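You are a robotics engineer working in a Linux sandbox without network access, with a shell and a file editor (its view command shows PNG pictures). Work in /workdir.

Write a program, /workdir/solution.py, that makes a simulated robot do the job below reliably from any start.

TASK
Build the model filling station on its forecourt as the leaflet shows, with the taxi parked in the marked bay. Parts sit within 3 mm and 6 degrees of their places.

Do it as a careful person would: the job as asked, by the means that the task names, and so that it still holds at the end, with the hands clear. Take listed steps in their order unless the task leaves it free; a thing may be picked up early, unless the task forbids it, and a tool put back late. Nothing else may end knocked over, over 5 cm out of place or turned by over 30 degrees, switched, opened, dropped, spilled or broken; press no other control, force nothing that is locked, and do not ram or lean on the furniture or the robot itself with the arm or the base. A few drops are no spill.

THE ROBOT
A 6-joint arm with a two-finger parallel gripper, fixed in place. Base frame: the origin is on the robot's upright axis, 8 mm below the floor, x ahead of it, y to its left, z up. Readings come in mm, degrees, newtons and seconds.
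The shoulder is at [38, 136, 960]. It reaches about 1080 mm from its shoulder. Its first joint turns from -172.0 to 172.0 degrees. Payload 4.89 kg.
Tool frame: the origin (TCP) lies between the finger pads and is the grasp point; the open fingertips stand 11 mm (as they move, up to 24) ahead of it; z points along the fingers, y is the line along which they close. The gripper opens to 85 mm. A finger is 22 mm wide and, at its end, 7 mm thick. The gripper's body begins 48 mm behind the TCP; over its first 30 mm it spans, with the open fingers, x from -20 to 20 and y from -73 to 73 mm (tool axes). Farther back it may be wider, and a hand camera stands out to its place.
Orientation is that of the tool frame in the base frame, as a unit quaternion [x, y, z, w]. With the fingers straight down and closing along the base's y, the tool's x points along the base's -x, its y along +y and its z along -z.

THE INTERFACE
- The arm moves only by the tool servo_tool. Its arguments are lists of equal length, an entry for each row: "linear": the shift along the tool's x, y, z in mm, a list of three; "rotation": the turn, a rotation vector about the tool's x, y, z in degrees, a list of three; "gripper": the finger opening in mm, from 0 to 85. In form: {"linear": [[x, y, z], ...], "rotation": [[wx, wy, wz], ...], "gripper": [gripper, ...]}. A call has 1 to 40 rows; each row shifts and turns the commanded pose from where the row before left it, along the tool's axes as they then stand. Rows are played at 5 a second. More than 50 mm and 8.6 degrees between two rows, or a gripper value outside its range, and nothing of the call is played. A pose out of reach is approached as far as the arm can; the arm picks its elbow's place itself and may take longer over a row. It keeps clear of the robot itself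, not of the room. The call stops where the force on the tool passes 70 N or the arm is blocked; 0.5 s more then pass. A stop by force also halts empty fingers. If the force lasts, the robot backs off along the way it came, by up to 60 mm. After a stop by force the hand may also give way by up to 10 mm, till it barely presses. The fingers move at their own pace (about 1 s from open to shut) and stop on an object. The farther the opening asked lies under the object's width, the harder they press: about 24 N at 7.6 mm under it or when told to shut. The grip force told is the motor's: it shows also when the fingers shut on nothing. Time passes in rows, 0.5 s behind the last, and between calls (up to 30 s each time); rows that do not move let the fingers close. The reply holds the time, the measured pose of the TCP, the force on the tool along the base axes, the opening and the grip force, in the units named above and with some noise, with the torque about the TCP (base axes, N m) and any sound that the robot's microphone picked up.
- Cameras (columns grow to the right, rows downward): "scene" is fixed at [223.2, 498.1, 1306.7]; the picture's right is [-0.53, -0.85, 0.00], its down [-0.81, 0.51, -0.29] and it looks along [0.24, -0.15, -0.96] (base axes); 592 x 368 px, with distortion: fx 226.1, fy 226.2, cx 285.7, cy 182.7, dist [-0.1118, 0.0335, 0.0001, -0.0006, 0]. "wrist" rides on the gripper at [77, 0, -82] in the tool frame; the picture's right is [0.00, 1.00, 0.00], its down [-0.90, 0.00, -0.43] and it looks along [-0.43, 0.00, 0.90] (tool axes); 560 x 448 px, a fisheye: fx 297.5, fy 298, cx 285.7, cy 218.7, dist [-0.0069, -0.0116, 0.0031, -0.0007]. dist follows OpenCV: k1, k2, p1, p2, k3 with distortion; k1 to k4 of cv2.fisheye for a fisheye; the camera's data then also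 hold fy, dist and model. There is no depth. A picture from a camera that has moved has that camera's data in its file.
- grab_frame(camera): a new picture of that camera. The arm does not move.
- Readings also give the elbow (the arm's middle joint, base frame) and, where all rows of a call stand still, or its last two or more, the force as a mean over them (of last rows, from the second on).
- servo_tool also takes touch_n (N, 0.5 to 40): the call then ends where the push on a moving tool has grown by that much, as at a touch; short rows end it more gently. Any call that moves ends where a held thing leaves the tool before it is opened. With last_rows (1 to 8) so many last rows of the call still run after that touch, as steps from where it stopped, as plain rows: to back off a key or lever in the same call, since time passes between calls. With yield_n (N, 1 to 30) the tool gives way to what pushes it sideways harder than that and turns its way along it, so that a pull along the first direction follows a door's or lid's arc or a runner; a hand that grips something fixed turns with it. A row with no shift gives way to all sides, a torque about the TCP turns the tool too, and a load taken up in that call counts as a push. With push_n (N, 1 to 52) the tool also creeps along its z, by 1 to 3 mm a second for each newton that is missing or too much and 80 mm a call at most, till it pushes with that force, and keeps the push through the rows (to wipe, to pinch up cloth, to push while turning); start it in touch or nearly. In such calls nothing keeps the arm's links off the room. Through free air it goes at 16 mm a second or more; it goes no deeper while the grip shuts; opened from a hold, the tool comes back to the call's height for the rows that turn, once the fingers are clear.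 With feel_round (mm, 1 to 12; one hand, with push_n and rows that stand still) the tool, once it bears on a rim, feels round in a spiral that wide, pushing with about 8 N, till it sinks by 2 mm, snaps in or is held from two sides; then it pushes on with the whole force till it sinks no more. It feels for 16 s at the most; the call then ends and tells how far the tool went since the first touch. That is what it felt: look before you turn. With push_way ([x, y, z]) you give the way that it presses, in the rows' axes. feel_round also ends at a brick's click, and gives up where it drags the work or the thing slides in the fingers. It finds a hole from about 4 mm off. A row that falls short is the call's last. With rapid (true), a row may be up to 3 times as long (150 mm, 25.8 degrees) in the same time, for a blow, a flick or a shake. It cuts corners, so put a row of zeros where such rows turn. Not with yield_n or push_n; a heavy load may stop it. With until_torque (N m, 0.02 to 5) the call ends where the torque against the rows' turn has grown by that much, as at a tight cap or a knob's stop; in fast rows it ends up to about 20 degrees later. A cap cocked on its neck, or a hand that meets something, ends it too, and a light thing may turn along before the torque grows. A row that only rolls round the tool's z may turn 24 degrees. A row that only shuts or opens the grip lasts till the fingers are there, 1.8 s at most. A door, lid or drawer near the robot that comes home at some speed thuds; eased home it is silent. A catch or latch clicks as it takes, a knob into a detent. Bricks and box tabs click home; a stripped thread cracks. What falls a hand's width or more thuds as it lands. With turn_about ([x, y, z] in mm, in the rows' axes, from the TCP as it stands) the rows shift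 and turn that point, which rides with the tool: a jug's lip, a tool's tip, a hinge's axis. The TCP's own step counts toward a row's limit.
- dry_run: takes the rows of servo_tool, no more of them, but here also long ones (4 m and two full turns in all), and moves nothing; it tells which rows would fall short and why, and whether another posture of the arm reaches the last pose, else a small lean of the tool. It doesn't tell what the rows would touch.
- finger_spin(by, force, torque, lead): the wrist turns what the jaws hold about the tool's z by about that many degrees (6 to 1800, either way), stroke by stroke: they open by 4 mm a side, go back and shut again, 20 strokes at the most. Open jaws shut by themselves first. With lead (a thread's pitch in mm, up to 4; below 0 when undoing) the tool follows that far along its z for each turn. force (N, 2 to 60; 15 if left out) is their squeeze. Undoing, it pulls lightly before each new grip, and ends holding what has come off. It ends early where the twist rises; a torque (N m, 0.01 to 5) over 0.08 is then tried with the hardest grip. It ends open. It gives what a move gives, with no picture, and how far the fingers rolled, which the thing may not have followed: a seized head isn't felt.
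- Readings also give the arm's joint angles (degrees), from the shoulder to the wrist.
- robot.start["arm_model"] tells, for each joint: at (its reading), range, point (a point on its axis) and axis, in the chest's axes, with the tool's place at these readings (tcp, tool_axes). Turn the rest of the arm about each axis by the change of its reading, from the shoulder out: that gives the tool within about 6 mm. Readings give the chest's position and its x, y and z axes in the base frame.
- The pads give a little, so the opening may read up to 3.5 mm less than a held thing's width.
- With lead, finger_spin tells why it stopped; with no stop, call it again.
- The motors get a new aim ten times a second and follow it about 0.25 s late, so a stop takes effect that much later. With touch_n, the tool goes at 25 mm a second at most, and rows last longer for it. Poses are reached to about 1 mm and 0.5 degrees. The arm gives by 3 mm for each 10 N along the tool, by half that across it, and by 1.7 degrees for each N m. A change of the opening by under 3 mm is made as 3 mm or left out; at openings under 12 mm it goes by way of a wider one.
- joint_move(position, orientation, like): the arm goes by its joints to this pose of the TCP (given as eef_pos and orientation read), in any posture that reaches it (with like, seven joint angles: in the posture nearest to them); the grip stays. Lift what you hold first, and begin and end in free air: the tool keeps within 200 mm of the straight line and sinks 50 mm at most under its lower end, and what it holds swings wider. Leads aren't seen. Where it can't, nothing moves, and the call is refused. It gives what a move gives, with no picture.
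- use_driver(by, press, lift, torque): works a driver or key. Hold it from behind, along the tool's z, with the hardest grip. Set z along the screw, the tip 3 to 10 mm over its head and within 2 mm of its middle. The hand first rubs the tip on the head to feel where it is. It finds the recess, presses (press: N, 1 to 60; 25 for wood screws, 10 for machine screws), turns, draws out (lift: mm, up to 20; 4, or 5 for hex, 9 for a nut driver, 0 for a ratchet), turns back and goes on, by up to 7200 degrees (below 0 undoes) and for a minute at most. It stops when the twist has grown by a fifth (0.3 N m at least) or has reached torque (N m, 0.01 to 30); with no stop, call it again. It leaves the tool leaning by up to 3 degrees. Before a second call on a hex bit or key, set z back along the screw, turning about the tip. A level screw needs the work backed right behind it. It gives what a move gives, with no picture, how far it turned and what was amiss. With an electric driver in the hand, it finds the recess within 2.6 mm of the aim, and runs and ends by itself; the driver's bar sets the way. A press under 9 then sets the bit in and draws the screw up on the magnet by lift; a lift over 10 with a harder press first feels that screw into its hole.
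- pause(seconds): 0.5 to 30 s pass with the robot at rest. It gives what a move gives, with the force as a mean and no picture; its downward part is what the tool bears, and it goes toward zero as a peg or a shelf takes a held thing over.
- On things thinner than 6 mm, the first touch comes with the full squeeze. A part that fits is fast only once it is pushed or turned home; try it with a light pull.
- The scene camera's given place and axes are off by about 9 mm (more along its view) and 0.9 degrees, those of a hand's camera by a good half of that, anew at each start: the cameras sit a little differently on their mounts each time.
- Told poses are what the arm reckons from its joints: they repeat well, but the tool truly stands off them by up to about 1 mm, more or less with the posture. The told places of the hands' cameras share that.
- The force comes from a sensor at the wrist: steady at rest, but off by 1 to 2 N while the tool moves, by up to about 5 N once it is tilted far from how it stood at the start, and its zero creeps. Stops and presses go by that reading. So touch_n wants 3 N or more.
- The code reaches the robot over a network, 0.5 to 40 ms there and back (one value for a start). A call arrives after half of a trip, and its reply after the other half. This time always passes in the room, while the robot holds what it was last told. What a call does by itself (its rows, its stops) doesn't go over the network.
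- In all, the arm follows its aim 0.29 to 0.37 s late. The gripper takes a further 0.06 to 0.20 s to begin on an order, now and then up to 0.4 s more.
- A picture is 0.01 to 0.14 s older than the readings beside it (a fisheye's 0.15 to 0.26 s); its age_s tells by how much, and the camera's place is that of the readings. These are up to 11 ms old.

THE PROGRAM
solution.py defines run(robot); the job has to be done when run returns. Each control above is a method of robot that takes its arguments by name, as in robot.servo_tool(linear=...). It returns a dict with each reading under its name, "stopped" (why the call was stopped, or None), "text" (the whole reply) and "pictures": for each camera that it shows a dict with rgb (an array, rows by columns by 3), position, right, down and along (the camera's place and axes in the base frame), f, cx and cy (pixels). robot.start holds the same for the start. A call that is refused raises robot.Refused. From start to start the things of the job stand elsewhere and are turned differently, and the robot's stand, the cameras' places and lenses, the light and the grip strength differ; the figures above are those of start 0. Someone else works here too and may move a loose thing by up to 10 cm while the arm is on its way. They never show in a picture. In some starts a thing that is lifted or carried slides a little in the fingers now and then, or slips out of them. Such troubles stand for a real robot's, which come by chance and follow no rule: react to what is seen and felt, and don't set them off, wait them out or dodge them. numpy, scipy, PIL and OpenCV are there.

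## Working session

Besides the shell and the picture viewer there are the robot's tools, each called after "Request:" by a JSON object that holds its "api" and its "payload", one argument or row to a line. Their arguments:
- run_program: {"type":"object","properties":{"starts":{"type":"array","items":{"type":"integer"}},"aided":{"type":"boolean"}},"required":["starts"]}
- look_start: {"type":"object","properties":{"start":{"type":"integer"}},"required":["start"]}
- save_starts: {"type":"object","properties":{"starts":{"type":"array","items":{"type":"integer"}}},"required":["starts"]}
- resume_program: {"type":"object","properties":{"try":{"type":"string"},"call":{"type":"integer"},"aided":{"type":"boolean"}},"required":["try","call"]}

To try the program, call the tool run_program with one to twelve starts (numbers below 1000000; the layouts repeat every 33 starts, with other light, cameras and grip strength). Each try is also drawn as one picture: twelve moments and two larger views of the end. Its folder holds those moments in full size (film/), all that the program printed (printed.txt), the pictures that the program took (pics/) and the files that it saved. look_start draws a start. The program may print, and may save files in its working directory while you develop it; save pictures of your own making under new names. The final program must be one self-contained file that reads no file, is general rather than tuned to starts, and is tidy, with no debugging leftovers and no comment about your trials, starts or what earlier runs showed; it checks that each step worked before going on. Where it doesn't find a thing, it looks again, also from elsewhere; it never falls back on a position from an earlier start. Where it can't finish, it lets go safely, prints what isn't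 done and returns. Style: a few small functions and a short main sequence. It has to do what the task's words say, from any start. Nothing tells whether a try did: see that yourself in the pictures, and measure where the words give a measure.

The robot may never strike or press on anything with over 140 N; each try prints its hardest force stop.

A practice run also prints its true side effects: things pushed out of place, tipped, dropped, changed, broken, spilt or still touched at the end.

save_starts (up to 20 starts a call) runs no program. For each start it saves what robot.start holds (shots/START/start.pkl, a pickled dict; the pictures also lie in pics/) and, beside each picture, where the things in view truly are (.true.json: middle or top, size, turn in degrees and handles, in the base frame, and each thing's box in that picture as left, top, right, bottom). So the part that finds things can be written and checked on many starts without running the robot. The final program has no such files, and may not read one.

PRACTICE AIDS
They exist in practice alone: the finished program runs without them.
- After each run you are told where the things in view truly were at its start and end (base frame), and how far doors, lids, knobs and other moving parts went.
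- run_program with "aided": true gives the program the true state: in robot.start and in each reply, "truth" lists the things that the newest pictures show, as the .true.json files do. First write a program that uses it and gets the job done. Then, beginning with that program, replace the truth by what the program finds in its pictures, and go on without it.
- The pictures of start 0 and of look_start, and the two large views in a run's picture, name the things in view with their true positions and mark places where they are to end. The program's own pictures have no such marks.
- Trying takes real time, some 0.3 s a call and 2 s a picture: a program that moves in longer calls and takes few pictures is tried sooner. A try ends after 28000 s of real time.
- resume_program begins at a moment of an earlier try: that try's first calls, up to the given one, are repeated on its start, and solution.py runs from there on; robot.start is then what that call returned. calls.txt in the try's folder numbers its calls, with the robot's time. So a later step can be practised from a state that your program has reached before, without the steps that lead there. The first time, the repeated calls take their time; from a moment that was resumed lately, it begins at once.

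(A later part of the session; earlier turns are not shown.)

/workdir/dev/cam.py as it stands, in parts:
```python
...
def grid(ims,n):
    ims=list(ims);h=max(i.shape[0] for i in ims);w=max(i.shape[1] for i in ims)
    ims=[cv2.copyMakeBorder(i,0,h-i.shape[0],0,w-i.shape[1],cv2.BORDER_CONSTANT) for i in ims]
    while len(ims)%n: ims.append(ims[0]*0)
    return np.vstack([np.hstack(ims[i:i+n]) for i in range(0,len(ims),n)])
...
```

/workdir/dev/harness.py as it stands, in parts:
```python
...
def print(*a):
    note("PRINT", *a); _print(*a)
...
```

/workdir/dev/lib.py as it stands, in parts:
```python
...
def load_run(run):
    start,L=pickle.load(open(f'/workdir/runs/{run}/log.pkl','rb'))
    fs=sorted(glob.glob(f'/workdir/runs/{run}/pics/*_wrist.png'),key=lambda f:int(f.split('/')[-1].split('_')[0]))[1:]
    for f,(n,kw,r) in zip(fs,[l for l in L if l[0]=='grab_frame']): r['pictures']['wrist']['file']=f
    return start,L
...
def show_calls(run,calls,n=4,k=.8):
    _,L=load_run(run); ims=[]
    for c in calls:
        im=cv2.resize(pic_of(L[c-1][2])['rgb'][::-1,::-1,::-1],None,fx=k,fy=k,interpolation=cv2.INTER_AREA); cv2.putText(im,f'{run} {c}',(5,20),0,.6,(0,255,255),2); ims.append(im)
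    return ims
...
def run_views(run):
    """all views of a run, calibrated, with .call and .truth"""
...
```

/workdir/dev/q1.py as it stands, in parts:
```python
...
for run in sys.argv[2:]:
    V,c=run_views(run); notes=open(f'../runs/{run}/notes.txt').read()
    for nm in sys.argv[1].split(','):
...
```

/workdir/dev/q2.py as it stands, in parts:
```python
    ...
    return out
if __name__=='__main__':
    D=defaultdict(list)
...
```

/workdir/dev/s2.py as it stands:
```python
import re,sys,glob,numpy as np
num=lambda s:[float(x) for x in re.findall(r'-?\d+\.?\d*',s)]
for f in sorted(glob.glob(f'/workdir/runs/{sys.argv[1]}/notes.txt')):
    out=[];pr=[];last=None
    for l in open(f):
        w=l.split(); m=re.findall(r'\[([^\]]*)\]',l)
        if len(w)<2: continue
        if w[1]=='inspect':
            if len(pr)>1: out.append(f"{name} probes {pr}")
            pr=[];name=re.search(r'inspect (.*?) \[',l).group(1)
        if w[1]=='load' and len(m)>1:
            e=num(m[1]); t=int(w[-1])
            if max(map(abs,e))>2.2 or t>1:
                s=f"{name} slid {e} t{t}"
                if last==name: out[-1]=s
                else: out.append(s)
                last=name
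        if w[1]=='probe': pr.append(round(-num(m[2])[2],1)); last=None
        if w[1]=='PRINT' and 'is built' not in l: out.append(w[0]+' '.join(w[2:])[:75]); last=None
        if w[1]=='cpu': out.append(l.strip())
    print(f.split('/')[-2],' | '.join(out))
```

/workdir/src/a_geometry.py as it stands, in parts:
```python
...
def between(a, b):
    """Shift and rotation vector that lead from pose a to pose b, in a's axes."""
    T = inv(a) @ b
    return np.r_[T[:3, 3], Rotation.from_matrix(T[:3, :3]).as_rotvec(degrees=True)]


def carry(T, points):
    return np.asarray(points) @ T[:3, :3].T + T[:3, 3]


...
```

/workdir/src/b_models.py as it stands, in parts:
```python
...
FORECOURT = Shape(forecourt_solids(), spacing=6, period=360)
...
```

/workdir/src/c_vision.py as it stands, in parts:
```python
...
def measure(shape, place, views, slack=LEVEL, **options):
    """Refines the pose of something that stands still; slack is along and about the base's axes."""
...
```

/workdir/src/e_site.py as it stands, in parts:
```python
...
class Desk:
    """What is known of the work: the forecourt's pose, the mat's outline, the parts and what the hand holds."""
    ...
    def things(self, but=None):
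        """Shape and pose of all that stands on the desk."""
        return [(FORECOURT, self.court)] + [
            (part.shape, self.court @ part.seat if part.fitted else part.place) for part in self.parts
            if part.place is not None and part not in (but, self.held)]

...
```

Request:
{"api": "run_program", "payload": {
  "starts": [99,100,102,104,106,107,108,109,110,111,112,114],
  "aided": true
}}

```text
start 99: the program ran to its end; ended at 889 s after 497 calls; force stops 0; side effects: none; picture: runs/014_start99/film.png
truly, at the start (base frame, mm): model forecourt middle [590.0, 554.0, 772.0], turned -43.0 degrees; shop counter middle [774.0, 175.0, 756.0], turned 165.0 degrees; long wall middle [739.0, 358.0, 772.0], turned -45.0 degrees; window wall middle [696.0, 315.0, 772.0], turned -45.0 degrees; short wall middle [618.0, 281.0, 772.0], turned -45.0 degrees; short wall middle [660.0, 238.0, 772.0], turned -45.0 degrees; shop roof middle [807.0, 245.0, 756.0], turned -45.0 degrees; pump island middle [309.0, 643.0, 749.0], turned -49.0 degrees; green pump middle [263.0, 562.0, 766.0], turned -33.0 degrees; yellow pump middle [207.0, 619.0, 766.0], turned -53.0 degrees; canopy column middle [211.0, 736.0, 781.0], turned -45.0 degrees; canopy column middle [150.0, 676.0, 781.0], turned -45.0 degrees; forecourt canopy middle [366.0, 704.0, 754.0], turned -42.0 degrees; pole sign middle [439.0, 759.0, 784.0], turned 106.0 degrees; model taxi middle [676.0, 133.0, 758.0], turned -51.0 degrees; blue parts tray middle [710.0, 230.0, 744.0], turned -45.0 degrees
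truly, at the end (base frame, mm): model forecourt middle [590.0, 554.0, 772.0], turned -43.0 degrees; shop counter middle [682.0, 539.0, 768.0], turned 137.0 degrees; window wall middle [658.0, 514.0, 784.0], turned -43.0 degrees; short wall middle [644.0, 569.0, 784.0], turned -43.0 degrees; shop roof middle [680.0, 536.0, 824.0], turned -43.0 degrees; pump island middle [522.0, 587.0, 761.0], turned -43.0 degrees; green pump middle [510.0, 598.0, 787.0], turned -43.0 degrees; yellow pump middle [534.0, 576.0, 787.0], turned -43.0 degrees; canopy column middle [484.0, 621.0, 802.0], turned -43.0 degrees; canopy column middle [559.0, 552.0, 802.0], turned -45.0 degrees; forecourt canopy middle [522.0, 587.0, 849.0], turned -43.0 degrees; pole sign middle [556.0, 679.0, 800.0], turned 137.0 degrees; model taxi middle [608.0, 464.0, 770.0], turned -43.0 degrees; blue parts tray middle [710.0, 231.0, 744.0], turned -45.0 degrees; model filling station leaflet middle [770.0, 713.0, 870.0], turned -41.0 degrees; blue parts tray middle [274.0, 672.0, 744.0], turned -45.0 degrees
shop counter: it is not in the fingers
The filling station is built and the taxi is parked.

start 100: the program ran to its end; ended at 966 s after 528 calls; force stops 0; side effects: none; picture: runs/014_start100/film.png
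truly, at the start (base frame, mm): model forecourt middle [549.0, 638.0, 768.0], turned -49.0 degrees; shop counter middle [625.0, 285.0, 752.0], turned 141.0 degrees; long wall middle [661.0, 426.0, 768.0], turned -49.0 degrees; window wall middle [615.0, 387.0, 768.0], turned -49.0 degrees; short wall middle [535.0, 357.0, 768.0], turned -49.0 degrees; short wall middle [574.0, 312.0, 768.0], turned -49.0 degrees; shop roof middle [721.0, 309.0, 752.0], turned -49.0 degrees; pump island middle [259.0, 746.0, 745.0], turned -53.0 degrees; green pump middle [207.0, 668.0, 762.0], turned -37.0 degrees; yellow pump middle [155.0, 729.0, 762.0], turned -57.0 degrees; canopy column middle [167.0, 845.0, 777.0], turned -49.0 degrees; canopy column middle [103.0, 789.0, 777.0], turned -49.0 degrees; forecourt canopy middle [320.0, 802.0, 750.0], turned -46.0 degrees; pole sign middle [372.0, 969.0, 780.0], turned 62.0 degrees; model taxi middle [583.0, 207.0, 754.0], turned -55.0 degrees; blue parts tray middle [623.0, 301.0, 740.0], turned -49.0 degrees
truly, at the end (base frame, mm): model forecourt middle [534.0, 625.0, 768.0], turned -49.0 degrees; shop counter middle [624.0, 599.0, 764.0], turned 131.0 degrees; window wall middle [598.0, 576.0, 780.0], turned -49.0 degrees; short wall middle [653.0, 561.0, 780.0], turned -49.0 degrees; short wall middle [590.0, 633.0, 780.0], turned -49.0 degrees; shop roof middle [621.0, 596.0, 820.0], turned -49.0 degrees; pump island middle [470.0, 665.0, 757.0], turned -49.0 degrees; green pump middle [459.0, 677.0, 783.0], turned -50.0 degrees; yellow pump middle [481.0, 652.0, 783.0], turned -50.0 degrees; canopy column middle [437.0, 704.0, 798.0], turned -53.0 degrees; canopy column middle [503.0, 626.0, 798.0], turned -57.0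 degrees; forecourt canopy middle [470.0, 665.0, 845.0], turned -49.0 degrees; pole sign middle [513.0, 752.0, 796.0], turned 131.0 degrees; model taxi middle [543.0, 533.0, 766.0], turned -50.0 degrees; blue parts tray middle [623.0, 302.0, 740.0], turned -50.0 degrees; model filling station leaflet middle [723.0, 782.0, 865.0], turned -48.0 degrees
long wall: it is not in the fingers
long wall: it seems to have been moved
taxi: the arm was stopped on its way (stopped in row 1: the held thing left the tool; the commanded pose is now the measured one)
The filling station is built and the taxi is parked.

start 102: the program ran to its end; ended at 777 s after 366 calls; force stops 0; side effects: none; picture: runs/014_start102/film.png
truly, at the start (base frame, mm): model forecourt middle [676.0, 564.0, 783.0], turned -51.0 degrees; shop counter middle [786.0, 147.0, 767.0], turned -153.0 degrees; long wall middle [792.0, 348.0, 783.0], turned -51.0 degrees; window wall middle [745.0, 311.0, 783.0], turned -51.0 degrees; short wall middle [664.0, 284.0, 783.0], turned -51.0 degrees; short wall middle [701.0, 237.0, 783.0], turned -51.0 degrees; shop roof middle [849.0, 230.0, 767.0], turned -51.0 degrees; pump island middle [378.0, 678.0, 760.0], turned -57.0 degrees; green pump middle [321.0, 604.0, 777.0], turned -41.0 degrees; yellow pump middle [273.0, 668.0, 777.0], turned -61.0 degrees; canopy column middle [293.0, 783.0, 792.0], turned -53.0 degrees; canopy column middle [225.0, 732.0, 792.0], turned -53.0 degrees; forecourt canopy middle [555.0, 865.0, 761.0], turned -75.0 degrees; pole sign middle [345.0, 784.0, 799.0], turned 20.0 degrees; model taxi middle [707.0, 132.0, 769.0], turned -57.0 degrees
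truly, at the end (base frame, mm): model forecourt middle [643.0, 538.0, 783.0], turned -52.0 degrees; window wall middle [705.0, 487.0, 795.0], turned -52.0 degrees; short wall middle [699.0, 544.0, 795.0], turned -52.0 degrees; shop roof middle [729.0, 507.0, 835.0], turned -52.0 degrees; pump island middle [581.0, 580.0, 772.0], turned -52.0 degrees; green pump middle [321.0, 604.0, 777.0], turned -41.0 degrees; yellow pump middle [273.0, 668.0, 777.0], turned -61.0 degrees; canopy column middle [293.0, 783.0, 792.0], turned -53.0 degrees; canopy column middle [225.0, 732.0, 792.0], turned -53.0 degrees; forecourt canopy middle [555.0, 865.0, 761.0], turned -75.0 degrees; pole sign middle [345.0, 784.0, 799.0], turned 20.0 degrees; model taxi middle [707.0, 132.0, 769.0], turned -57.0 degrees; model filling station leaflet middle [870.0, 697.0, 880.0], turned -51.0 degrees; blue parts tray middle [347.0, 711.0, 755.0], turned -53.0 degrees
window wall: it is not in the fingers
pump island: the arm was stopped on its way (stopped in row 5: the held thing left the tool; the commanded pose is now the measured one)
pump island: there is no way to take it
pump island: there is no way to take it
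pump island: there is no way to take it
pump island: there is no way to take it
pump island: there is no way to take it
pump island: there is no way to take it
pump island: there is no way to take it
pump island: there is no way to take it
Stopped: the pump island could not be fitted.
Not done: pump island, green pump, yellow pump, left column, right column, canopy, pole sign, taxi

start 104: the program ran to its end; ended at 949 s after 522 calls; force stops 0; side effects: none; picture: runs/014_start104/film.png
truly, at the start (base frame, mm): model forecourt middle [615.0, 544.0, 774.0], turned -47.0 degrees; shop counter middle [678.0, 197.0, 758.0], turned 35.0 degrees; long wall middle [741.0, 320.0, 774.0], turned -50.0 degrees; window wall middle [695.0, 282.0, 774.0], turned -50.0 degrees; short wall middle [614.0, 254.0, 774.0], turned -50.0 degrees; short wall middle [652.0, 208.0, 774.0], turned -50.0 degrees; shop roof middle [800.0, 202.0, 758.0], turned -50.0 degrees; pump island middle [313.0, 652.0, 751.0], turned -58.0 degrees; green pump middle [255.0, 579.0, 768.0], turned -42.0 degrees; yellow pump middle [207.0, 644.0, 768.0], turned -62.0 degrees; canopy column middle [229.0, 758.0, 783.0], turned -54.0 degrees; canopy column middle [160.0, 708.0, 783.0], turned -54.0 degrees; forecourt canopy middle [435.0, 879.0, 752.0], turned -78.0 degrees; pole sign middle [500.0, 752.0, 786.0], turned -73.0 degrees; model taxi middle [671.0, 97.0, 760.0], turned -114.0 degrees; blue parts tray middle [701.0, 196.0, 746.0], turned -50.0 degrees
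truly, at the end (base frame, mm): model forecourt middle [615.0, 544.0, 774.0], turned -47.0 degrees; shop counter middle [706.0, 524.0, 770.0], turned -47.0 degrees; window wall middle [681.0, 500.0, 786.0], turned -47.0 degrees; short wall middle [671.0, 556.0, 786.0], turned -46.0 degrees; shop roof middle [704.0, 521.0, 826.0], turned -47.0 degrees; pump island middle [550.0, 582.0, 763.0], turned -47.0 degrees; green pump middle [538.0, 595.0, 789.0], turned -47.0 degrees; yellow pump middle [562.0, 570.0, 789.0], turned -47.0 degrees; canopy column middle [585.0, 545.0, 804.0], turned -52.0 degrees; canopy column middle [516.0, 619.0, 804.0], turned -65.0 degrees; forecourt canopy middle [550.0, 582.0, 851.0], turned -47.0 degrees; pole sign middle [589.0, 671.0, 802.0], turned -46.0 degrees; model taxi middle [627.0, 454.0, 772.0], turned -46.0 degrees; blue parts tray middle [701.0, 196.0, 746.0], turned -50.0 degrees; model filling station leaflet middle [781.0, 729.0, 872.0], turned -54.0 degrees
canopy: the arm was stopped on its way (stopped in row 5: the held thing left the tool; the commanded pose is now the measured one)
The filling station is built and the taxi is parked.

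start 106: the program ran to its end; ended at 908 s after 501 calls; force stops 0; side effects: none; picture: runs/014_start106/film.png
truly, at the start (base frame, mm): model forecourt middle [630.0, 675.0, 778.0], turned -48.0 degrees; shop counter middle [715.0, 320.0, 763.0], turned -164.0 degrees; long wall middle [748.0, 462.0, 778.0], turned -48.0 degrees; window wall middle [703.0, 422.0, 778.0], turned -48.0 degrees; short wall middle [624.0, 391.0, 778.0], turned -48.0 degrees; short wall middle [664.0, 346.0, 778.0], turned -48.0 degrees; shop roof middle [811.0, 347.0, 762.0], turned -48.0 degrees; pump island middle [342.0, 773.0, 755.0], turned -52.0 degrees; green pump middle [291.0, 695.0, 773.0], turned -36.0 degrees; yellow pump middle [238.0, 755.0, 773.0], turned -56.0 degrees; canopy column middle [248.0, 871.0, 787.0], turned -48.0 degrees; canopy column middle [185.0, 814.0, 787.0], turned -48.0 degrees; forecourt canopy middle [402.0, 831.0, 760.0], turned -45.0 degrees; pole sign middle [480.0, 923.0, 790.0], turned 56.0 degrees; model taxi middle [675.0, 241.0, 765.0], turned -54.0 degrees; blue parts tray middle [713.0, 337.0, 750.0], turned -48.0 degrees
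truly, at the end (base frame, mm): model forecourt middle [626.0, 670.0, 778.0], turned -49.0 degrees; shop counter middle [716.0, 645.0, 775.0], turned 131.0 degrees; window wall middle [689.0, 622.0, 790.0], turned -49.0 degrees; short wall middle [682.0, 679.0, 790.0], turned -49.0 degrees; shop roof middle [713.0, 642.0, 830.0], turned -49.0 degrees; pump island middle [562.0, 710.0, 767.0], turned -49.0 degrees; green pump middle [551.0, 723.0, 794.0], turned -49.0 degrees; yellow pump middle [573.0, 697.0, 794.0], turned -49.0 degrees; canopy column middle [596.0, 672.0, 808.0], turned -55.0 degrees; canopy column middle [528.0, 748.0, 808.0], turned -49.0 degrees; forecourt canopy middle [562.0, 710.0, 855.0], turned -49.0 degrees; pole sign middle [605.0, 798.0, 806.0], turned 131.0 degrees; model taxi middle [634.0, 579.0, 777.0], turned -49.0 degrees; blue parts tray middle [713.0, 337.0, 750.0], turned -48.0 degrees; model filling station leaflet middle [836.0, 792.0, 876.0], turned -50.0 degrees; blue parts tray middle [308.0, 804.0, 750.0], turned -48.0 degrees
The filling station is built and the taxi is parked.

start 107: the program ran to its end; ended at 1005 s after 543 calls; force stops 0; side effects: none; picture: runs/014_start107/film.png
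truly, at the start (base frame, mm): model forecourt middle [554.0, 690.0, 766.0], turned -43.0 degrees; shop counter middle [625.0, 330.0, 750.0], turned -47.0 degrees; long wall middle [723.0, 508.0, 766.0], turned -41.0 degrees; window wall middle [683.0, 463.0, 766.0], turned -41.0 degrees; short wall middle [608.0, 423.0, 766.0], turned -41.0 degrees; short wall middle [653.0, 383.0, 766.0], turned -41.0 degrees; shop roof middle [799.0, 401.0, 750.0], turned -41.0 degrees; pump island middle [250.0, 765.0, 743.0], turned -44.0 degrees; green pump middle [210.0, 680.0, 760.0], turned -28.0 degrees; yellow pump middle [149.0, 732.0, 760.0], turned -48.0 degrees; canopy column middle [144.0, 849.0, 775.0], turned -40.0 degrees; canopy column middle [88.0, 784.0, 775.0], turned -40.0 degrees; forecourt canopy middle [301.0, 830.0, 748.0], turned -37.0 degrees; pole sign middle [284.0, 943.0, 778.0], turned -96.0 degrees; model taxi middle [706.0, 258.0, 752.0], turned -135.0 degrees; blue parts tray middle [703.0, 379.0, 738.0], turned -41.0 degrees
truly, at the end (base frame, mm): model forecourt middle [550.0, 686.0, 766.0], turned -43.0 degrees; shop counter middle [643.0, 671.0, 762.0], turned -43.0 degrees; window wall middle [619.0, 645.0, 778.0], turned -43.0 degrees; short wall middle [605.0, 701.0, 778.0], turned -43.0 degrees; shop roof middle [639.0, 668.0, 818.0], turned -43.0 degrees; pump island middle [483.0, 718.0, 755.0], turned -43.0 degrees; green pump middle [470.0, 730.0, 781.0], turned -42.0 degrees; yellow pump middle [495.0, 707.0, 781.0], turned -42.0 degrees; canopy column middle [520.0, 683.0, 796.0], turned -42.0 degrees; canopy column middle [445.0, 753.0, 796.0], turned -41.0 degrees; forecourt canopy middle [482.0, 718.0, 843.0], turned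 -42.0 degrees; pole sign middle [515.0, 810.0, 794.0], turned -43.0 degrees; model taxi middle [568.0, 595.0, 764.0], turned -43.0 degrees; blue parts tray middle [703.0, 379.0, 738.0], turned -41.0 degrees; model filling station leaflet middle [735.0, 854.0, 864.0], turned -42.0 degrees; blue parts tray middle [215.0, 794.0, 738.0], turned -40.0 degrees
canopy: it is not in the fingers
taxi: it seems to have been moved
The filling station is built and the taxi is parked.

start 108: the program ran to its end; ended at 949 s after 510 calls; force stops 0; side effects: none; picture: runs/014_start108/film.png
truly, at the start (base frame, mm): model forecourt middle [709.0, 471.0, 773.0], turned -44.0 degrees; shop counter middle [766.0, 14.0, 758.0], turned 166.0 degrees; long wall middle [841.0, 258.0, 773.0], turned -50.0 degrees; window wall middle [795.0, 219.0, 773.0], turned -50.0 degrees; short wall middle [714.0, 191.0, 773.0], turned -50.0 degrees; short wall middle [752.0, 145.0, 773.0], turned -50.0 degrees; shop roof middle [900.0, 140.0, 757.0], turned -50.0 degrees; pump island middle [410.0, 574.0, 750.0], turned -53.0 degrees; green pump middle [358.0, 497.0, 767.0], turned -37.0 degrees; yellow pump middle [306.0, 557.0, 767.0], turned -57.0 degrees; canopy column middle [318.0, 673.0, 782.0], turned -49.0 degrees; canopy column middle [253.0, 618.0, 782.0], turned -49.0 degrees; forecourt canopy middle [557.0, 705.0, 751.0], turned -32.0 degrees; pole sign middle [451.0, 657.0, 789.0], turned 150.0 degrees; model taxi middle [704.0, 86.0, 760.0], turned -51.0 degrees; blue parts tray middle [801.0, 134.0, 745.0], turned -50.0 degrees
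truly, at the end (base frame, mm): model forecourt middle [695.0, 457.0, 773.0], turned -45.0 degrees; shop counter middle [787.0, 439.0, 770.0], turned 135.0 degrees; window wall middle [762.0, 414.0, 785.0], turned -45.0 degrees; short wall middle [750.0, 470.0, 785.0], turned -45.0 degrees; shop roof middle [784.0, 436.0, 825.0], turned -45.0 degrees; pump island middle [628.0, 492.0, 762.0], turned -45.0 degrees; yellow pump middle [640.0, 480.0, 788.0], turned -45.0 degrees; canopy column middle [664.0, 456.0, 803.0], turned -58.0 degrees; canopy column middle [592.0, 529.0, 803.0], turned -58.0 degrees; forecourt canopy middle [628.0, 493.0, 850.0], turned -45.0 degrees; pole sign middle [665.0, 583.0, 801.0], turned 135.0 degrees; model taxi middle [710.0, 366.0, 772.0], turned -45.0 degrees; blue parts tray middle [801.0, 134.0, 745.0], turned -50.0 degrees; model filling station leaflet middle [864.0, 641.0, 871.0], turned -48.0 degrees; blue parts tray middle [376.0, 605.0, 745.0], turned -49.0 degrees
pump island: it seems to have been moved
The filling station is built and the taxi is parked.

start 109: the program ran to its end; ended at 903 s after 504 calls; force stops 0; side effects: none; picture: runs/014_start109/film.png
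truly, at the start (base frame, mm): model forecourt middle [613.0, 681.0, 769.0], turned -53.0 degrees; shop counter middle [736.0, 280.0, 753.0], turned -43.0 degrees; long wall middle [744.0, 459.0, 769.0], turned -51.0 degrees; window wall middle [697.0, 422.0, 769.0], turned -51.0 degrees; short wall middle [616.0, 395.0, 769.0], turned -51.0 degrees; short wall middle [653.0, 348.0, 769.0], turned -51.0 degrees; shop roof middle [801.0, 341.0, 753.0], turned -51.0 degrees; pump island middle [315.0, 800.0, 746.0], turned -56.0 degrees; green pump middle [259.0, 725.0, 763.0], turned -40.0 degrees; yellow pump middle [210.0, 789.0, 763.0], turned -60.0 degrees; canopy column middle [228.0, 904.0, 778.0], turned -52.0 degrees; canopy column middle [161.0, 852.0, 778.0], turned -52.0 degrees; forecourt canopy middle [379.0, 853.0, 751.0], turned -49.0 degrees; pole sign middle [306.0, 984.0, 785.0], turned -9.0 degrees; model taxi middle [658.0, 243.0, 755.0], turned -57.0 degrees
truly, at the end (base frame, mm): model forecourt middle [610.0, 677.0, 769.0], turned -53.0 degrees; shop counter middle [698.0, 646.0, 765.0], turned -53.0 degrees; window wall middle [670.0, 625.0, 781.0], turned -53.0 degrees; short wall middle [666.0, 681.0, 781.0], turned -53.0 degrees; shop roof middle [694.0, 643.0, 821.0], turned -53.0 degrees; pump island middle [549.0, 721.0, 758.0], turned -53.0 degrees; green pump middle [539.0, 734.0, 784.0], turned -53.0 degrees; yellow pump middle [559.0, 707.0, 784.0], turned -53.0 degrees; canopy column middle [518.0, 761.0, 799.0], turned -60.0 degrees; canopy column middle [579.0, 680.0, 799.0], turned -61.0 degrees; forecourt canopy middle [549.0, 720.0, 846.0], turned -53.0 degrees; pole sign middle [597.0, 805.0, 797.0], turned -53.0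 degrees; model taxi middle [611.0, 585.0, 767.0], turned -53.0 degrees; blue parts tray middle [702.0, 336.0, 741.0], turned -51.0 degrees; model filling station leaflet middle [822.0, 804.0, 866.0], turned -52.0 degrees
The filling station is built and the taxi is parked.

start 110: the program ran to its end; ended at 868 s after 470 calls; force stops 0; side effects: none; picture: runs/014_start110/film.png
truly, at the start (base frame, mm): model forecourt middle [737.0, 589.0, 779.0], turned -50.0 degrees; shop counter middle [875.0, 170.0, 764.0], turned 84.0 degrees; long wall middle [871.0, 377.0, 779.0], turned -49.0 degrees; window wall middle [825.0, 338.0, 779.0], turned -49.0 degrees; short wall middle [745.0, 309.0, 779.0], turned -49.0 degrees; short wall middle [784.0, 263.0, 779.0], turned -49.0 degrees; shop roof middle [931.0, 260.0, 763.0], turned -49.0 degrees; pump island middle [455.0, 689.0, 756.0], turned -52.0 degrees; green pump middle [405.0, 611.0, 774.0], turned -36.0 degrees; yellow pump middle [352.0, 671.0, 774.0], turned -56.0 degrees; canopy column middle [362.0, 787.0, 788.0], turned -48.0 degrees; canopy column middle [298.0, 730.0, 788.0], turned -48.0 degrees; forecourt canopy middle [582.0, 903.0, 757.0], turned 120.0 degrees; pole sign middle [617.0, 774.0, 791.0], turned 100.0 degrees; model taxi middle [741.0, 190.0, 766.0], turned -43.0 degrees; blue parts tray middle [833.0, 252.0, 751.0], turned -49.0 degrees
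truly, at the end (base frame, mm): model forecourt middle [661.0, 524.0, 779.0], turned -50.0 degrees; window wall middle [724.0, 474.0, 791.0], turned -51.0 degrees; short wall middle [716.0, 531.0, 791.0], turned -50.0 degrees; shop roof middle [748.0, 494.0, 831.0], turned -51.0 degrees; pump island middle [598.0, 566.0, 768.0], turned -51.0 degrees; green pump middle [587.0, 579.0, 795.0], turned -51.0 degrees; yellow pump middle [608.0, 552.0, 795.0], turned -50.0 degrees; canopy column middle [630.0, 526.0, 809.0], turned -58.0 degrees; canopy column middle [566.0, 605.0, 809.0], turned -46.0 degrees; forecourt canopy middle [554.0, 952.0, 757.0], turned 120.0 degrees; pole sign middle [617.0, 774.0, 791.0], turned 100.0 degrees; blue parts tray middle [422.0, 720.0, 751.0], turned -48.0 degrees; model filling station leaflet middle [897.0, 784.0, 877.0], turned -50.0 degrees
canopy: it seems to have been moved
canopy: there is no way to take it
canopy: there is no way to take it
canopy: there is no way to take it
canopy: there is no way to take it
canopy: there is no way to take it
canopy: there is no way to take it
canopy: there is no way to take it
canopy: there is no way to take it
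Stopped: the canopy could not be fitted.
Not done: canopy, pole sign, taxi

start 111: the program ran to its end; ended at 1091 s after 563 calls; force stops 0; side effects: none; picture: runs/014_start111/film.png
truly, at the start (base frame, mm): model forecourt middle [661.0, 637.0, 780.0], turned -46.0 degrees; shop counter middle [764.0, 304.0, 764.0], turned -137.0 degrees; long wall middle [817.0, 440.0, 780.0], turned -50.0 degrees; window wall middle [771.0, 401.0, 780.0], turned -50.0 degrees; short wall middle [691.0, 372.0, 780.0], turned -50.0 degrees; short wall middle [729.0, 326.0, 780.0], turned -50.0 degrees; shop roof middle [845.0, 266.0, 764.0], turned -144.0 degrees; pump island middle [347.0, 719.0, 757.0], turned -52.0 degrees; green pump middle [297.0, 640.0, 774.0], turned -36.0 degrees; yellow pump middle [243.0, 700.0, 774.0], turned -56.0 degrees; canopy column middle [253.0, 816.0, 789.0], turned -48.0 degrees; canopy column middle [190.0, 759.0, 789.0], turned -48.0 degrees; forecourt canopy middle [535.0, 857.0, 758.0], turned 133.0 degrees; pole sign middle [411.0, 976.0, 792.0], turned -88.0 degrees; model taxi middle [744.0, 196.0, 766.0], turned 153.0 degrees; blue parts tray middle [313.0, 749.0, 752.0], turned -48.0 degrees
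truly, at the end (base frame, mm): model forecourt middle [657.0, 631.0, 780.0], turned -46.0 degrees; shop counter middle [749.0, 611.0, 776.0], turned -46.0 degrees; window wall middle [723.0, 587.0, 792.0], turned -46.0 degrees; short wall middle [779.0, 574.0, 792.0], turned -46.0 degrees; short wall middle [712.0, 643.0, 792.0], turned -46.0 degrees; shop roof middle [745.0, 608.0, 832.0], turned 134.0 degrees; pump island middle [591.0, 668.0, 769.0], turned -46.0 degrees; green pump middle [580.0, 680.0, 795.0], turned -46.0 degrees; yellow pump middle [603.0, 655.0, 795.0], turned -46.0 degrees; canopy column middle [556.0, 704.0, 810.0], turned -58.0 degrees; canopy column middle [627.0, 631.0, 810.0], turned -60.0 degrees; forecourt canopy middle [592.0, 667.0, 857.0], turned 134.0 degrees; pole sign middle [629.0, 758.0, 808.0], turned -46.0 degrees; model taxi middle [670.0, 540.0, 778.0], turned -46.0 degrees; blue parts tray middle [778.0, 315.0, 752.0], turned -50.0 degrees; model filling station leaflet middle [822.0, 813.0, 877.0], turned -43.0 degrees
The filling station is built and the taxi is parked.

start 112: the program ran to its end; ended at 976 s after 521 calls; force stops 0; side effects: none; picture: runs/014_start112/film.png
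truly, at the start (base frame, mm): model forecourt middle [575.0, 652.0, 783.0], turned -44.0 degrees; shop counter middle [725.0, 293.0, 768.0], turned -110.0 degrees; long wall middle [716.0, 454.0, 783.0], turned -45.0 degrees; window wall middle [673.0, 412.0, 783.0], turned -45.0 degrees; short wall middle [595.0, 377.0, 783.0], turned -45.0 degrees; short wall middle [638.0, 334.0, 783.0], turned -45.0 degrees; shop roof middle [785.0, 343.0, 767.0], turned -45.0 degrees; pump island middle [285.0, 738.0, 760.0], turned -49.0 degrees; green pump middle [239.0, 657.0, 778.0], turned -33.0 degrees; yellow pump middle [182.0, 713.0, 778.0], turned -53.0 degrees; canopy column middle [186.0, 830.0, 792.0], turned -45.0 degrees; canopy column middle [126.0, 770.0, 792.0], turned -45.0 degrees; forecourt canopy middle [389.0, 970.0, 761.0], turned 136.0 degrees; pole sign middle [261.0, 935.0, 799.0], turned -134.0 degrees; model taxi middle [654.0, 230.0, 770.0], turned -51.0 degrees; blue parts tray middle [687.0, 327.0, 755.0], turned -45.0 degrees
truly, at the end (base frame, mm): model forecourt middle [570.0, 647.0, 783.0], turned -45.0 degrees; shop counter middle [663.0, 629.0, 780.0], turned -45.0 degrees; window wall middle [638.0, 604.0, 795.0], turned -45.0 degrees; short wall middle [626.0, 660.0, 795.0], turned -45.0 degrees; short wall middle [694.0, 592.0, 795.0], turned -45.0 degrees; shop roof middle [660.0, 626.0, 835.0], turned -45.0 degrees; pump island middle [504.0, 682.0, 772.0], turned -45.0 degrees; green pump middle [492.0, 694.0, 799.0], turned -45.0 degrees; yellow pump middle [516.0, 670.0, 799.0], turned -45.0 degrees; canopy column middle [468.0, 718.0, 813.0], turned -57.0 degrees; canopy column middle [540.0, 646.0, 813.0], turned -46.0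 degrees; forecourt canopy middle [504.0, 682.0, 860.0], turned 135.0 degrees; pole sign middle [540.0, 772.0, 811.0], turned -45.0 degrees; model taxi middle [586.0, 556.0, 782.0], turned -45.0 degrees; blue parts tray middle [687.0, 327.0, 755.0], turned -45.0 degrees; model filling station leaflet middle [769.0, 792.0, 881.0], turned -42.0 degrees
The filling station is built and the taxi is parked.

start 114: the program ran to its end; ended at 1063 s after 576 calls; force stops 0; side effects: none; picture: runs/014_start114/film.png
truly, at the start (base frame, mm): model forecourt middle [643.0, 655.0, 772.0], turned -45.0 degrees; shop counter middle [772.0, 280.0, 756.0], turned 173.0 degrees; long wall middle [792.0, 448.0, 772.0], turned -44.0 degrees; window wall middle [750.0, 405.0, 772.0], turned -44.0 degrees; short wall middle [673.0, 368.0, 772.0], turned -44.0 degrees; short wall middle [716.0, 326.0, 772.0], turned -44.0 degrees; shop roof middle [863.0, 337.0, 756.0], turned -44.0 degrees; pump island middle [345.0, 745.0, 749.0], turned -48.0 degrees; green pump middle [300.0, 663.0, 766.0], turned -32.0 degrees; yellow pump middle [242.0, 718.0, 766.0], turned -52.0 degrees; canopy column middle [244.0, 835.0, 781.0], turned -44.0 degrees; canopy column middle [185.0, 774.0, 781.0], turned -44.0 degrees; forecourt canopy middle [400.0, 806.0, 754.0], turned -41.0 degrees; pole sign middle [497.0, 929.0, 784.0], turned -173.0 degrees; model taxi middle [734.0, 222.0, 758.0], turned -50.0 degrees
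truly, at the end (base frame, mm): model forecourt middle [639.0, 651.0, 772.0], turned -45.0 degrees; shop counter middle [731.0, 633.0, 768.0], turned 135.0 degrees; window wall middle [706.0, 608.0, 784.0], turned -45.0 degrees; short wall middle [694.0, 664.0, 784.0], turned -45.0 degrees; shop roof middle [728.0, 629.0, 824.0], turned -45.0 degrees; pump island middle [573.0, 686.0, 761.0], turned -45.0 degrees; green pump middle [560.0, 698.0, 787.0], turned -44.0 degrees; yellow pump middle [585.0, 674.0, 787.0], turned -44.0 degrees; canopy column middle [536.0, 722.0, 802.0], turned -43.0 degrees; canopy column middle [609.0, 650.0, 802.0], turned -55.0 degrees; forecourt canopy middle [573.0, 686.0, 849.0], turned -45.0 degrees; pole sign middle [608.0, 777.0, 800.0], turned 135.0 degrees; model taxi middle [656.0, 562.0, 770.0], turned -44.0 degrees; blue parts tray middle [766.0, 320.0, 744.0], turned -44.0 degrees; model filling station leaflet middle [779.0, 866.0, 869.0], turned -42.0 degrees; blue parts tray middle [310.0, 774.0, 744.0], turned -44.0 degrees
taxi: it is not in the fingers
taxi: there is no way to take it
taxi: there is no way to take it
taxi: there is no way to take it
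taxi: there is no way to take it
taxi: there is no way to take it
taxi: there is no way to take it
taxi: there is no way to take it
taxi: there is no way to take it
Stopped: the taxi could not be fitted.
Not done: taxi
```

```bash
cd /workdir/dev && python3 s2.py "014*" | sed 's/there is no way to take it/noway/g; s/the arm was stopped on its way//g' | cut -c1-520; for r in 102 114; do echo == $r; grep -n -m1 -B16 -A3 "no way" ../runs/014_start$r/notes.txt | cut -c1-190; done
```

```text
014_start100 [136]long wall: it is not in the fingers | [148]long wall: it seems to have been moved | left short wall probes [51.9, 59.4, 5.2] | taxi slid [-1.5, 0.4, 118.4] t0 | [518]taxi:  (stopped in row 1: the held thing left | [528] cpu 118.32
014_start102 [109]window wall: it is not in the fingers | [263]pump island:  (stopped in row 5: the held thi | [323]pump island: noway | [329]pump island: noway | [335]pump island: noway | [341]pump island: noway | [347]pump island: noway | [353]pump island: noway | [359]pump island: noway | [365]pump island: noway | [365]Stopped: the pump island could not be fitted. | [366]Not done: pump island, green pump, yellow pump, left column, right column,  | [366] cpu 355.08
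014_start104 long wall probes [53.6, 55.9, 1.6] | [429]canopy:  (stopped in row 5: the held thing le | [522] cpu 106.27
014_start106 pump island probes [2.1, 7.8, 2.1] | [501] cpu 108.67
014_start107 shop counter slid [0.0, -0.1, -2.8] t0 | window wall slid [-0.8, -0.1, -2.4] t0 | right short wall slid [-0.3, -0.1, -2.4] t0 | roof probes [2.2, 8.0, 2.2] | [420]canopy: it is not in the fingers | [505]taxi: it seems to have been moved | [543] cpu 125.98
014_start108 shop counter slid [0.3, -0.4, -2.3] t0 | right short wall probes [52.1, 53.4, -0.6] | [257]pump island: it seems to have been moved | [510] cpu 119.28
014_start109 [504] cpu 105.69
014_start110 shop counter probes [4.5, 5.8, -0.2] | right short wall probes [52.2, 54.1, 0.0] | [415]canopy: it seems to have been moved | [427]canopy: noway | [433]canopy: noway | [439]canopy: noway | [445]canopy: noway | [451]canopy: noway | [457]canopy: noway | [463]canopy: noway | [469]canopy: noway | [469]Stopped: the canopy could not be fitted. | [470]Not done: canopy, pole sign, taxi | [470] cpu 120.06
014_start111 [563] cpu 212.37
014_start112 left short wall slid [-0.2, 0.7, 5.2] t1 | pump island slid [-0.7, 0.9, 4.6] t0 | pump island probes [5.2, 11.1, 5.2] | pole sign probes [2.0, 6.6, 1.8] | [521] cpu 112.04
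014_start114 roof slid [-0.2, 0.2, 2.8] t0 | roof probes [2.9, 8.9, 2.7] | canopy slid [-0.1, 0.4, 5.0] t0 | canopy probes [5.0, 15.8, 10.1] | pole sign probes [5.4, 6.3, 0.2] | taxi slid [-1.1, -0.2, 19.3] t2 | [524]taxi: it is not in the fingers | [533]taxi: noway | [539]taxi: noway | [545]taxi: noway | [551]taxi: noway | [557]taxi: noway | [563]taxi: noway | [569]taxi: noway | [575]taxi: noway | [575]Stopped: the taxi could not be fitted. | [576]Not done: taxi | [576] cpu 133.78
014_start99 shop counter slid [-0.7, -0.1, 20.5] t1 | [70]shop counter: it is not in the fingers | window wall slid [-1.1, 0.9, 5.2] t0 | pump island probes [1.9, 7.9, 2.0] | [497] cpu 120.36
== 102
119-[284] searched 130 0.12 [0.28 0.23 0.21 0.21 0.2 ]
120-[284] inspect pump island [0.28] err[-51.2 31.6 60.3] -36.2 mytilt 86 tilt 0
121-[311] survey canopy [0.61 0.61 0.61 0.61 0.61] err[-0.7 0.9 -0.9] 0.2 mytilt 0 tilt 0
122-[311] survey pump island [0.19 0.17 0.16 0.15 0.15] None
123-[311] survey taxi [0.4 0.38 0.23 0.09 0.09] err[-0.6 1. 0.5] -0.1 mytilt 0 tilt 0
124-[311] survey pole sign [0.59 0.56 0.56 0.56 0.14] err[-0.2 -0.1 0.6] 0.3 mytilt 0 tilt 0
125-[311] survey left column [0.57 0.55 0.54 0.54 0.52] err[-0.2 0.2 1.2] -3.1 mytilt 0 tilt 0
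126-[311] survey right column [0.54 0.54 0.52 0.52 0.52] err[-0.3 0.5 0.7] -6.9 mytilt 0 tilt 0
127-[311] survey green pump [0.42 0.42 0.05 0.04 0.04] err[0. 0.7 0.9] -1.1 mytilt 0 tilt 0
128-[311] survey yellow pump [0.44 0.44 0.13 0.07 0.07] err[-0.1 0.5 1. ] -0.3 mytilt 0 tilt 0
129-[311] survey pump island [0.19 0.17 0.16 0.15 0.15] None
130-[311] survey pump island [0.39 0.36 0.35 0.35 0.34] err[-124.4 422.4 44.5] -58.8 mytilt 90 tilt 0
131-[317] searched 130 0.00 []
132-[317] inspect pump island [0.] err[-119.7 419.6 44.8] -18.4 mytilt 90 tilt 0
133-[323] searched 130 0.30 [0.32 0.29 0.29 0.27 0.26]
134-[323] inspect pump island [0.3] err[131.3 180.1 -22.9] 0.8 mytilt 180 tilt 0
135:[323] PRINT pump island: there is no way to take it
136-[329] searched 130 0.32 [0.33 0.32 0.25 0.24 0.24]
137-[329] inspect pump island [0.32] err[132.4 181.4 -26.2] 0.9 mytilt 180 tilt 0
138-[329] PRINT pump island: there is no way to take it
== 114
223-[499] slid 76.77 [ 1.05 -6.04 -0.07 -0.01 -0.03 -0.12]
224-[505] searched 15 0.42 [0.42 0.42]
225-[505] inspect taxi [0.42] err[ 0.3 1. -0.6] -0.3 mytilt 0 tilt 0
226-[505] plan True 38 [-0. -0. 57.71] [-0. -0. 78.46]
227-[508] last look 0.57 err[-0.4 0.9 0.2] -0.2 mytilt 0 tilt 0
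228-[509] settled 0 [-0.25 0.46 -0.4 -0.11 0.3 -0. ]
229-[511] gripped 40.00 34.00 [0.0, 0.3, 0.2] [-0.09 0.58 0.4 -0.11 0.3 -0. ]
230-[515] court [-0.98 -0.73 -0.22 0.12] 0.85
231-[515] load err[-1.5 -0.5 20. ] -0.7 mytilt 0 tilt 4
232-[518] court [-0.07 0.39 -0.14 -0.01] 0.91
233-[518] load err[-1.1 -0.2 19.3] -0.7 mytilt 0 tilt 2
234-[523] settled 4 [-0.15 0.88 -8.25 -0.49 0.02 0.11]
235-[524] PRINT taxi: it is not in the fingers
236-[533] searched 130 0.04 [0.38 0.37 0.37 0.37 0.1 ]
237-[533] inspect taxi [0.38] err[ 0.2 0.6 -0.5] -0.4 mytilt 0 tilt 0
238-[533] seat miss [ 0.62 3.26 -0.17 0. 0. 0.2 ]
239:[533] PRINT taxi: there is no way to take it
240-[539] searched 15 0.44 [0.45 0.45]
241-[539] inspect taxi [0.44] err[-0. 0.7 0.1] -0.1 mytilt 0 tilt 0
242-[539] seat miss [0.47 3.13 0.34 0. 0. 0.42]
```

```bash
cd /workdir/dev && sed -n 104,120p ../runs/014_start102/notes.txt | cut -c1-170; echo; for a in "100 128 150" "100 510 528" "102 100 112" "104 420 445" "107 412 432" "99 56 80"; do set -- $a; echo == $1; awk -v a=$2 -v b=$3 '{n=substr($1,2,length($1)-2)+0} n>=a && n<=b' ../runs/014_start$1/notes.txt | grep -v "court\|settled 0\|plan\|searched" | cut -c1-150; done; python3 - <<'EOF'
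from lib import *
_,L=load_run('014_start102')
c=[i+1 for i,l in enumerate(L) if l[0]=='grab_frame' and 263<i<286]
cv2.imwrite('m.png',grid(show_calls('014_start102',c[:4]),2))
EOF
```

```text
[245] seat miss [ 0.17 -0.03 -0.34 -0. -0. -0. ]
[251] searched 15 0.75 [0.75 0.74]
[251] inspect pump island [0.75] err[-0.2 0.8 -0.5] -0.0 mytilt 0 tilt 0
[251] plan True 30 [ 0. -0. -68.38] [ -0. 0. -90.18]
[254] last look 0.69 err[-0.4 0.5 0.2] 0.0 mytilt 0 tilt 0
[256] settled 1 [-0. 0.35 0.43 0.2 -0.11 -0.02]
[258] gripped 30.00 22.90 [-0.5, -0.1, 1.0] [-0.01 -0.01 0.83 0.2 -0.11 -0.02]
[262] court [ 0.46 0.23 -0.08 0.1 ] 0.91
[262] load err[-0.6 0.1 0.8] 0.3 mytilt 0 tilt 0
[263] stop: stopped in row 5: the held thing left the tool; the commanded pose is now the measured one [-0.8, 0.0, 1.1]
[263] PRINT pump island: the arm was stopped on its way (stopped in row 5: the held thing left the tool; the commanded pose is now the measured one)
[272] searched 130 0 [0.36 0.33 0.22 0.22 0.21]
[272] inspect pump island [0.36] err[-86.1 -0.2 53.4] 7.5 mytilt 91 tilt 0
[278] searched 130 0.03 [0.22 0.2 0.19 0.18 0.16]
[278] inspect pump island [0.22] err[16.7 37.9 -1.5] -0.6 mytilt 131 tilt 0
[284] searched 130 0.12 [0.28 0.23 0.21 0.21 0.2 ]
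[284] inspect pump island [0.28] err[-51.2 31.6 60.3] -36.2 mytilt 86 tilt 0

== 100
[128] inspect long wall [0.7] err[-0.9 -0.5 -0.3] -0.2 mytilt 0 tilt 0
[131] last look 0.56 err[-0.6 -0.3 -1. ] -0.3 mytilt 0 tilt 0
[133] settled 1 [-0.14 -0.17 -0.17 -0.22 0.35 -0.05]
[135] gripped 4.80 29.00 [0.0, -0.5, 0.9] [-0.18 0.19 0.53 -0. 0. -0.05]
[136] stop: stopped in row 6: the held thing left the tool; the commanded pose is now the measured one [0.2, -0.3, -0.3]
[136] PRINT long wall: it is not in the fingers
[145] inspect long wall [0.43] err[-4.1 -2.5 9.9] -0.3 mytilt 0 tilt 3
[148] last look 0.10 err[-3.3 -2.2 8.4] -0.3 mytilt 0 tilt 3
[148] PRINT long wall: it seems to have been moved
== 100
[510] last look 0.51 err[-0.8 0.9 0.2] -0.6 mytilt 0 tilt 0
[513] gripped 40.00 31.00 [-0.1, -0.5, 0.4] [ 0.15 -0.5 1.14 0.1 -0.05 0.07]
[517] load err[ -1.5 0.4 118.4] 0.8 mytilt 0 tilt 0
[518] stop: stopped in row 1: the held thing left the tool; the commanded pose is now the measured one [-0.3, -0.6, 0.4]
[518] PRINT taxi: the arm was stopped on its way (stopped in row 1: the held thing left the tool; the commanded pose is now the measured one)
[527] inspect taxi [0.46] err[-0.7 0.6 0. ] 0.1 mytilt 0 tilt 0
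[527] seat miss [ 0.91 1.37 -0.07 0. -0. -0.61]
[528] PRINT The filling station is built and the taxi is parked.
[528] cpu 118.32
== 102
[100] load err[-0.7 1.3 0.5] 0.4 mytilt 0 tilt 0
[103] load err[-0.8 1.2 -0.1] 0.4 mytilt 0 tilt 0
[108] settled 4 [ 0.27 -0.01 -0.3 0.1 0.36 0.08]
[109] stop: stopped in row 24: the held thing left the tool; the commanded pose is now the measured one [-0.3, 0.1, 0.2]
[109] PRINT window wall: it is not in the fingers
== 104
[421] inspect canopy [0.78] err[ 0.8 -0.2 -0.6] 0.4 mytilt 0 tilt 0
[424] last look 0.88 err[ 0.9 -0. -0.7] 0.4 mytilt 0 tilt 0
[427] gripped 8.10 31.20 [0.4, -0.7, 0.4] [-0.06 0.32 1.12 -0.11 0.19 -0.02]
[429] stop: stopped in row 5: the held thing left the tool; the commanded pose is now the measured one [1.4, -0.1, 0.5]
[429] PRINT canopy: the arm was stopped on its way (stopped in row 5: the held thing left the tool; the commanded pose is now the measured one)
[438] inspect canopy [0.77] err[ 1.5 0.2 -1. ] 0.1 mytilt 0 tilt 0
[441] last look 0.85 err[ 1.5 0.3 -0.9] 0.1 mytilt 0 tilt 0
[444] gripped 8.10 30.20 [0.6, 0.3, 0.3] [ 0.03 0.18 0.91 -0.11 -0.04 -0.12]
== 107
[413] inspect canopy [0.72] err[-0.6 -0.7 -2.6] 0.4 mytilt 0 tilt 0
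[416] last look 0.82 err[-0.7 -0.7 -2.3] 0.5 mytilt 0 tilt 0
[419] gripped 8.00 33.10 [-0.4, -0.5, 0.6] [-0.31 0.21 -0.06 0.14 0.07 0.19]
[420] stop: stopped in row 6: the held thing left the tool; the commanded pose is now the measured one [-0.3, 0.0, 0.3]
[420] PRINT canopy: it is not in the fingers
[429] inspect canopy [0.72] err[-0.6 -0.2 -2.1] 0.6 mytilt 0 tilt 0
[432] last look 0.82 err[-0.7 -0.1 -2.1] 0.6 mytilt 0 tilt 0
== 99
[57] gripped 14.00 43.80 [0.1, 0.4, 0.2] [-0.07 -0.38 0.91 -0.24 -0.08 0.25]
[61] load err[-1.3 0.7 -1.7] 0.3 mytilt 0 tilt 1
[64] load err[-0.7 -0.1 20.5] 0.3 mytilt 0 tilt 1
[69] settled 4 [-0.44 0.37 -3.35 -0.49 -0.03 0.07]
[70] PRINT shop counter: it is not in the fingers
[79] inspect shop counter [0.58] err[-1. 0.6 -1.1] 0.1 mytilt 0 tilt 0
[79] seat miss [ 0.14 -0.07 -0.51 -0.06 -0.02 -0.28]
```

View /workdir/dev/m.png

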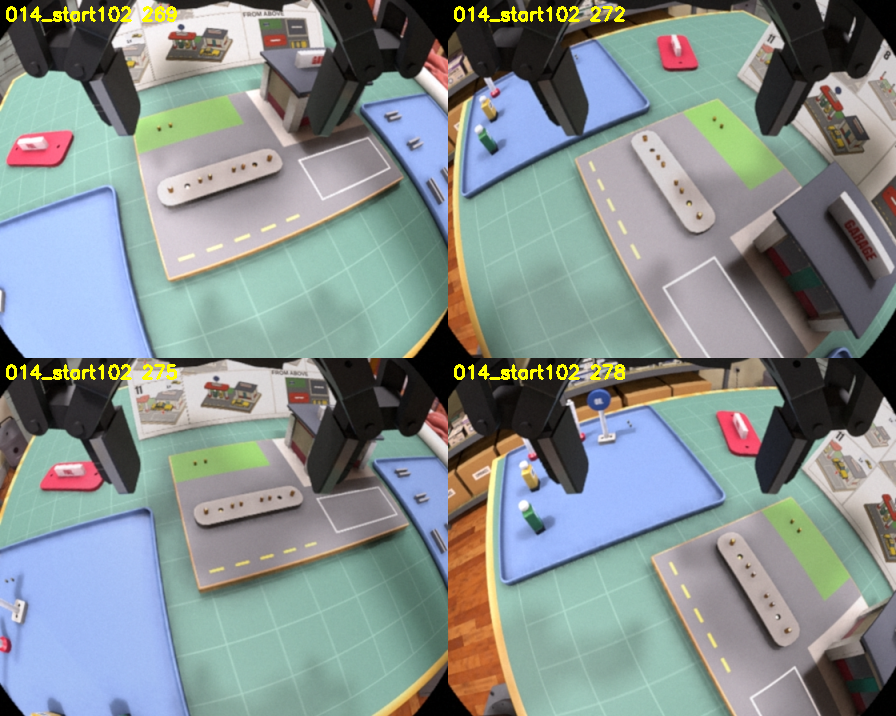

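```bash
cd /workdir/dev && grep -l Replay *.py; cat > q3.py <<'EOF'
from lib import *
from collections import defaultdict
from multiprocessing import Pool
class R: pass
def job(run):
    V,_=run_views(run); st,L=load_run(run)
    r=R(); r.start=st; d=Desk(r); out=[]; name=None
    for l in open(f'../runs/{run}/notes.txt'):
        m=re.match(r'\[(\d+)\] inspect (.*?) \[',l)
        if m: name=m.group(2)
        if 'seat miss' in l:
            call=int(l[1:l.index(']')]); views=[v for v in V if v.call<=call]; low=views[-3]; views=views[-2:]
            F=[P for v in views for n,P,_ in v.truth if n=='model forecourt']
            if not F: continue
            k=[p.name for p in d.parts].index(name); d.court=F[0]
            for i,p in enumerate(d.parts): p.place,p.fitted=(np.eye(4),True) if i<=k else (None,False)
            p=d.parts[k]
            d.court,_=measure(FORECOURT,F[0],[low],[1,1,.3,.001,.001,.3],screens=d.things()[1:])
            res=[]
            for again in (0,1):
                if again: d.court,_=measure(FORECOURT,d.court,views,[2,2,2,.001,.001,1],screens=d.things()[1:])
                sc=d.things(p); g,sup=measure(p.shape,d.court@p.seat,views,[3,3,3,3,3,3],screens=sc)
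                b=between(d.court@p.seat,g); b[:3]=(carry(g,p.shape.middle)-carry(d.court@p.seat,p.shape.middle))
                res+=[norm(b[:2]),b[2],norm(b[3:5]),norm(carry(g,p.shape.corners)-carry(d.court@p.seat,p.shape.corners),axis=1).max()]
            out.append((name,res+[sup]))
    return out
if __name__=='__main__':
    D=defaultdict(list)
    with Pool(2) as P:
        for o in P.map(job,[f.split('/')[-1] for f in glob.glob('../runs/014*') if '114' not in f]):
            for n,r in o: D[n].append(r)
    print('xy dz tilt corner | same with court remeasured | support')
    for n in D: a=np.array(D[n]); print('%-17s'%n,'mean',a.mean(0).round(1),'max',abs(a).max(0)[:-1].round(1),'minsup',a[:,-1].min().round(2))
EOF
time python3 q3.py
```

```text
harness.py
xy dz tilt corner | same with court remeasured | support
shop counter      mean [ 0.4 -0.7  1.6  1.3  0.3 -0.7  1.6  1.2  0.6] max [1.1 1.3 2.3 1.5 0.5 1.  2.  1.6] minsup 0.54
window wall       mean [ 0.6 -0.6  0.6  1.4  0.5 -0.5  0.6  1.3  0.7] max [1.  1.7 1.  2.2 0.9 1.4 1.  2.2] minsup 0.68
long wall         mean [0.8 0.8 0.6 2.2 0.8 0.6 0.6 2.1 0.9] max [2.  4.6 1.  5.4 1.7 4.5 1.1 5.4] minsup 0.87
left short wall   mean [ 0.4 -0.   0.3  0.7  0.4 -0.   0.3  0.7  0.8] max [0.8 0.7 0.7 1.3 0.7 0.5 0.7 1.1] minsup 0.77
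right short wall  mean [ 0.4 -0.4  0.2  0.8  0.4 -0.4  0.2  0.7  0.8] max [0.9 1.  0.4 1.3 0.6 0.8 0.4 1.1] minsup 0.77
roof              mean [0.5 0.1 0.4 0.9 0.5 0.1 0.4 0.9 0.8] max [0.9 0.5 0.7 1.2 0.7 0.5 0.7 1.4] minsup 0.74
pump island       mean [ 0.4  0.3  0.6  0.9  0.2 -0.1  0.7  0.8  0.8] max [0.6 0.8 1.6 1.2 0.4 0.5 1.6 1.4] minsup 0.78
green pump        mean [0.5 0.7 0.3 1.  0.5 0.5 0.2 0.9 0.7] max [1.  1.2 0.5 1.6 0.8 0.9 0.5 1.2] minsup 0.61
yellow pump       mean [0.3 0.7 0.3 0.9 0.5 0.5 0.3 0.9 0.6] max [0.6 1.2 0.6 1.3 0.8 1.  0.6 1.2] minsup 0.55
left column       mean [0.4 0.3 0.1 0.6 0.5 0.1 0.1 0.6 0.7] max [0.7 0.7 0.4 0.9 0.8 0.5 0.4 1. ] minsup 0.67
right column      mean [0.4 0.2 0.2 0.6 0.4 0.1 0.1 0.6 0.7] max [0.8 0.6 0.3 0.9 0.6 0.5 0.3 0.9] minsup 0.61
canopy            mean [ 0.5 -0.7  0.2  1.1  0.5 -0.6  0.2  1.1  0.8] max [0.7 1.  0.3 1.5 0.9 0.8 0.3 1.4] minsup 0.76
pole sign         mean [0.4 0.4 0.1 0.8 0.4 0.4 0.1 0.7 0.8] max [0.7 1.  0.2 1.1 0.6 0.7 0.2 0.9] minsup 0.69
taxi              mean [ 0.7  0.1  2.3  2.3  0.9 -0.2  2.2  2.4  0.6] max [1.6 0.8 2.6 2.6 1.9 0.4 2.5 3. ] minsup 0.56
real	0m44.036s
user	1m23.610s
sys	0m2.884s
```

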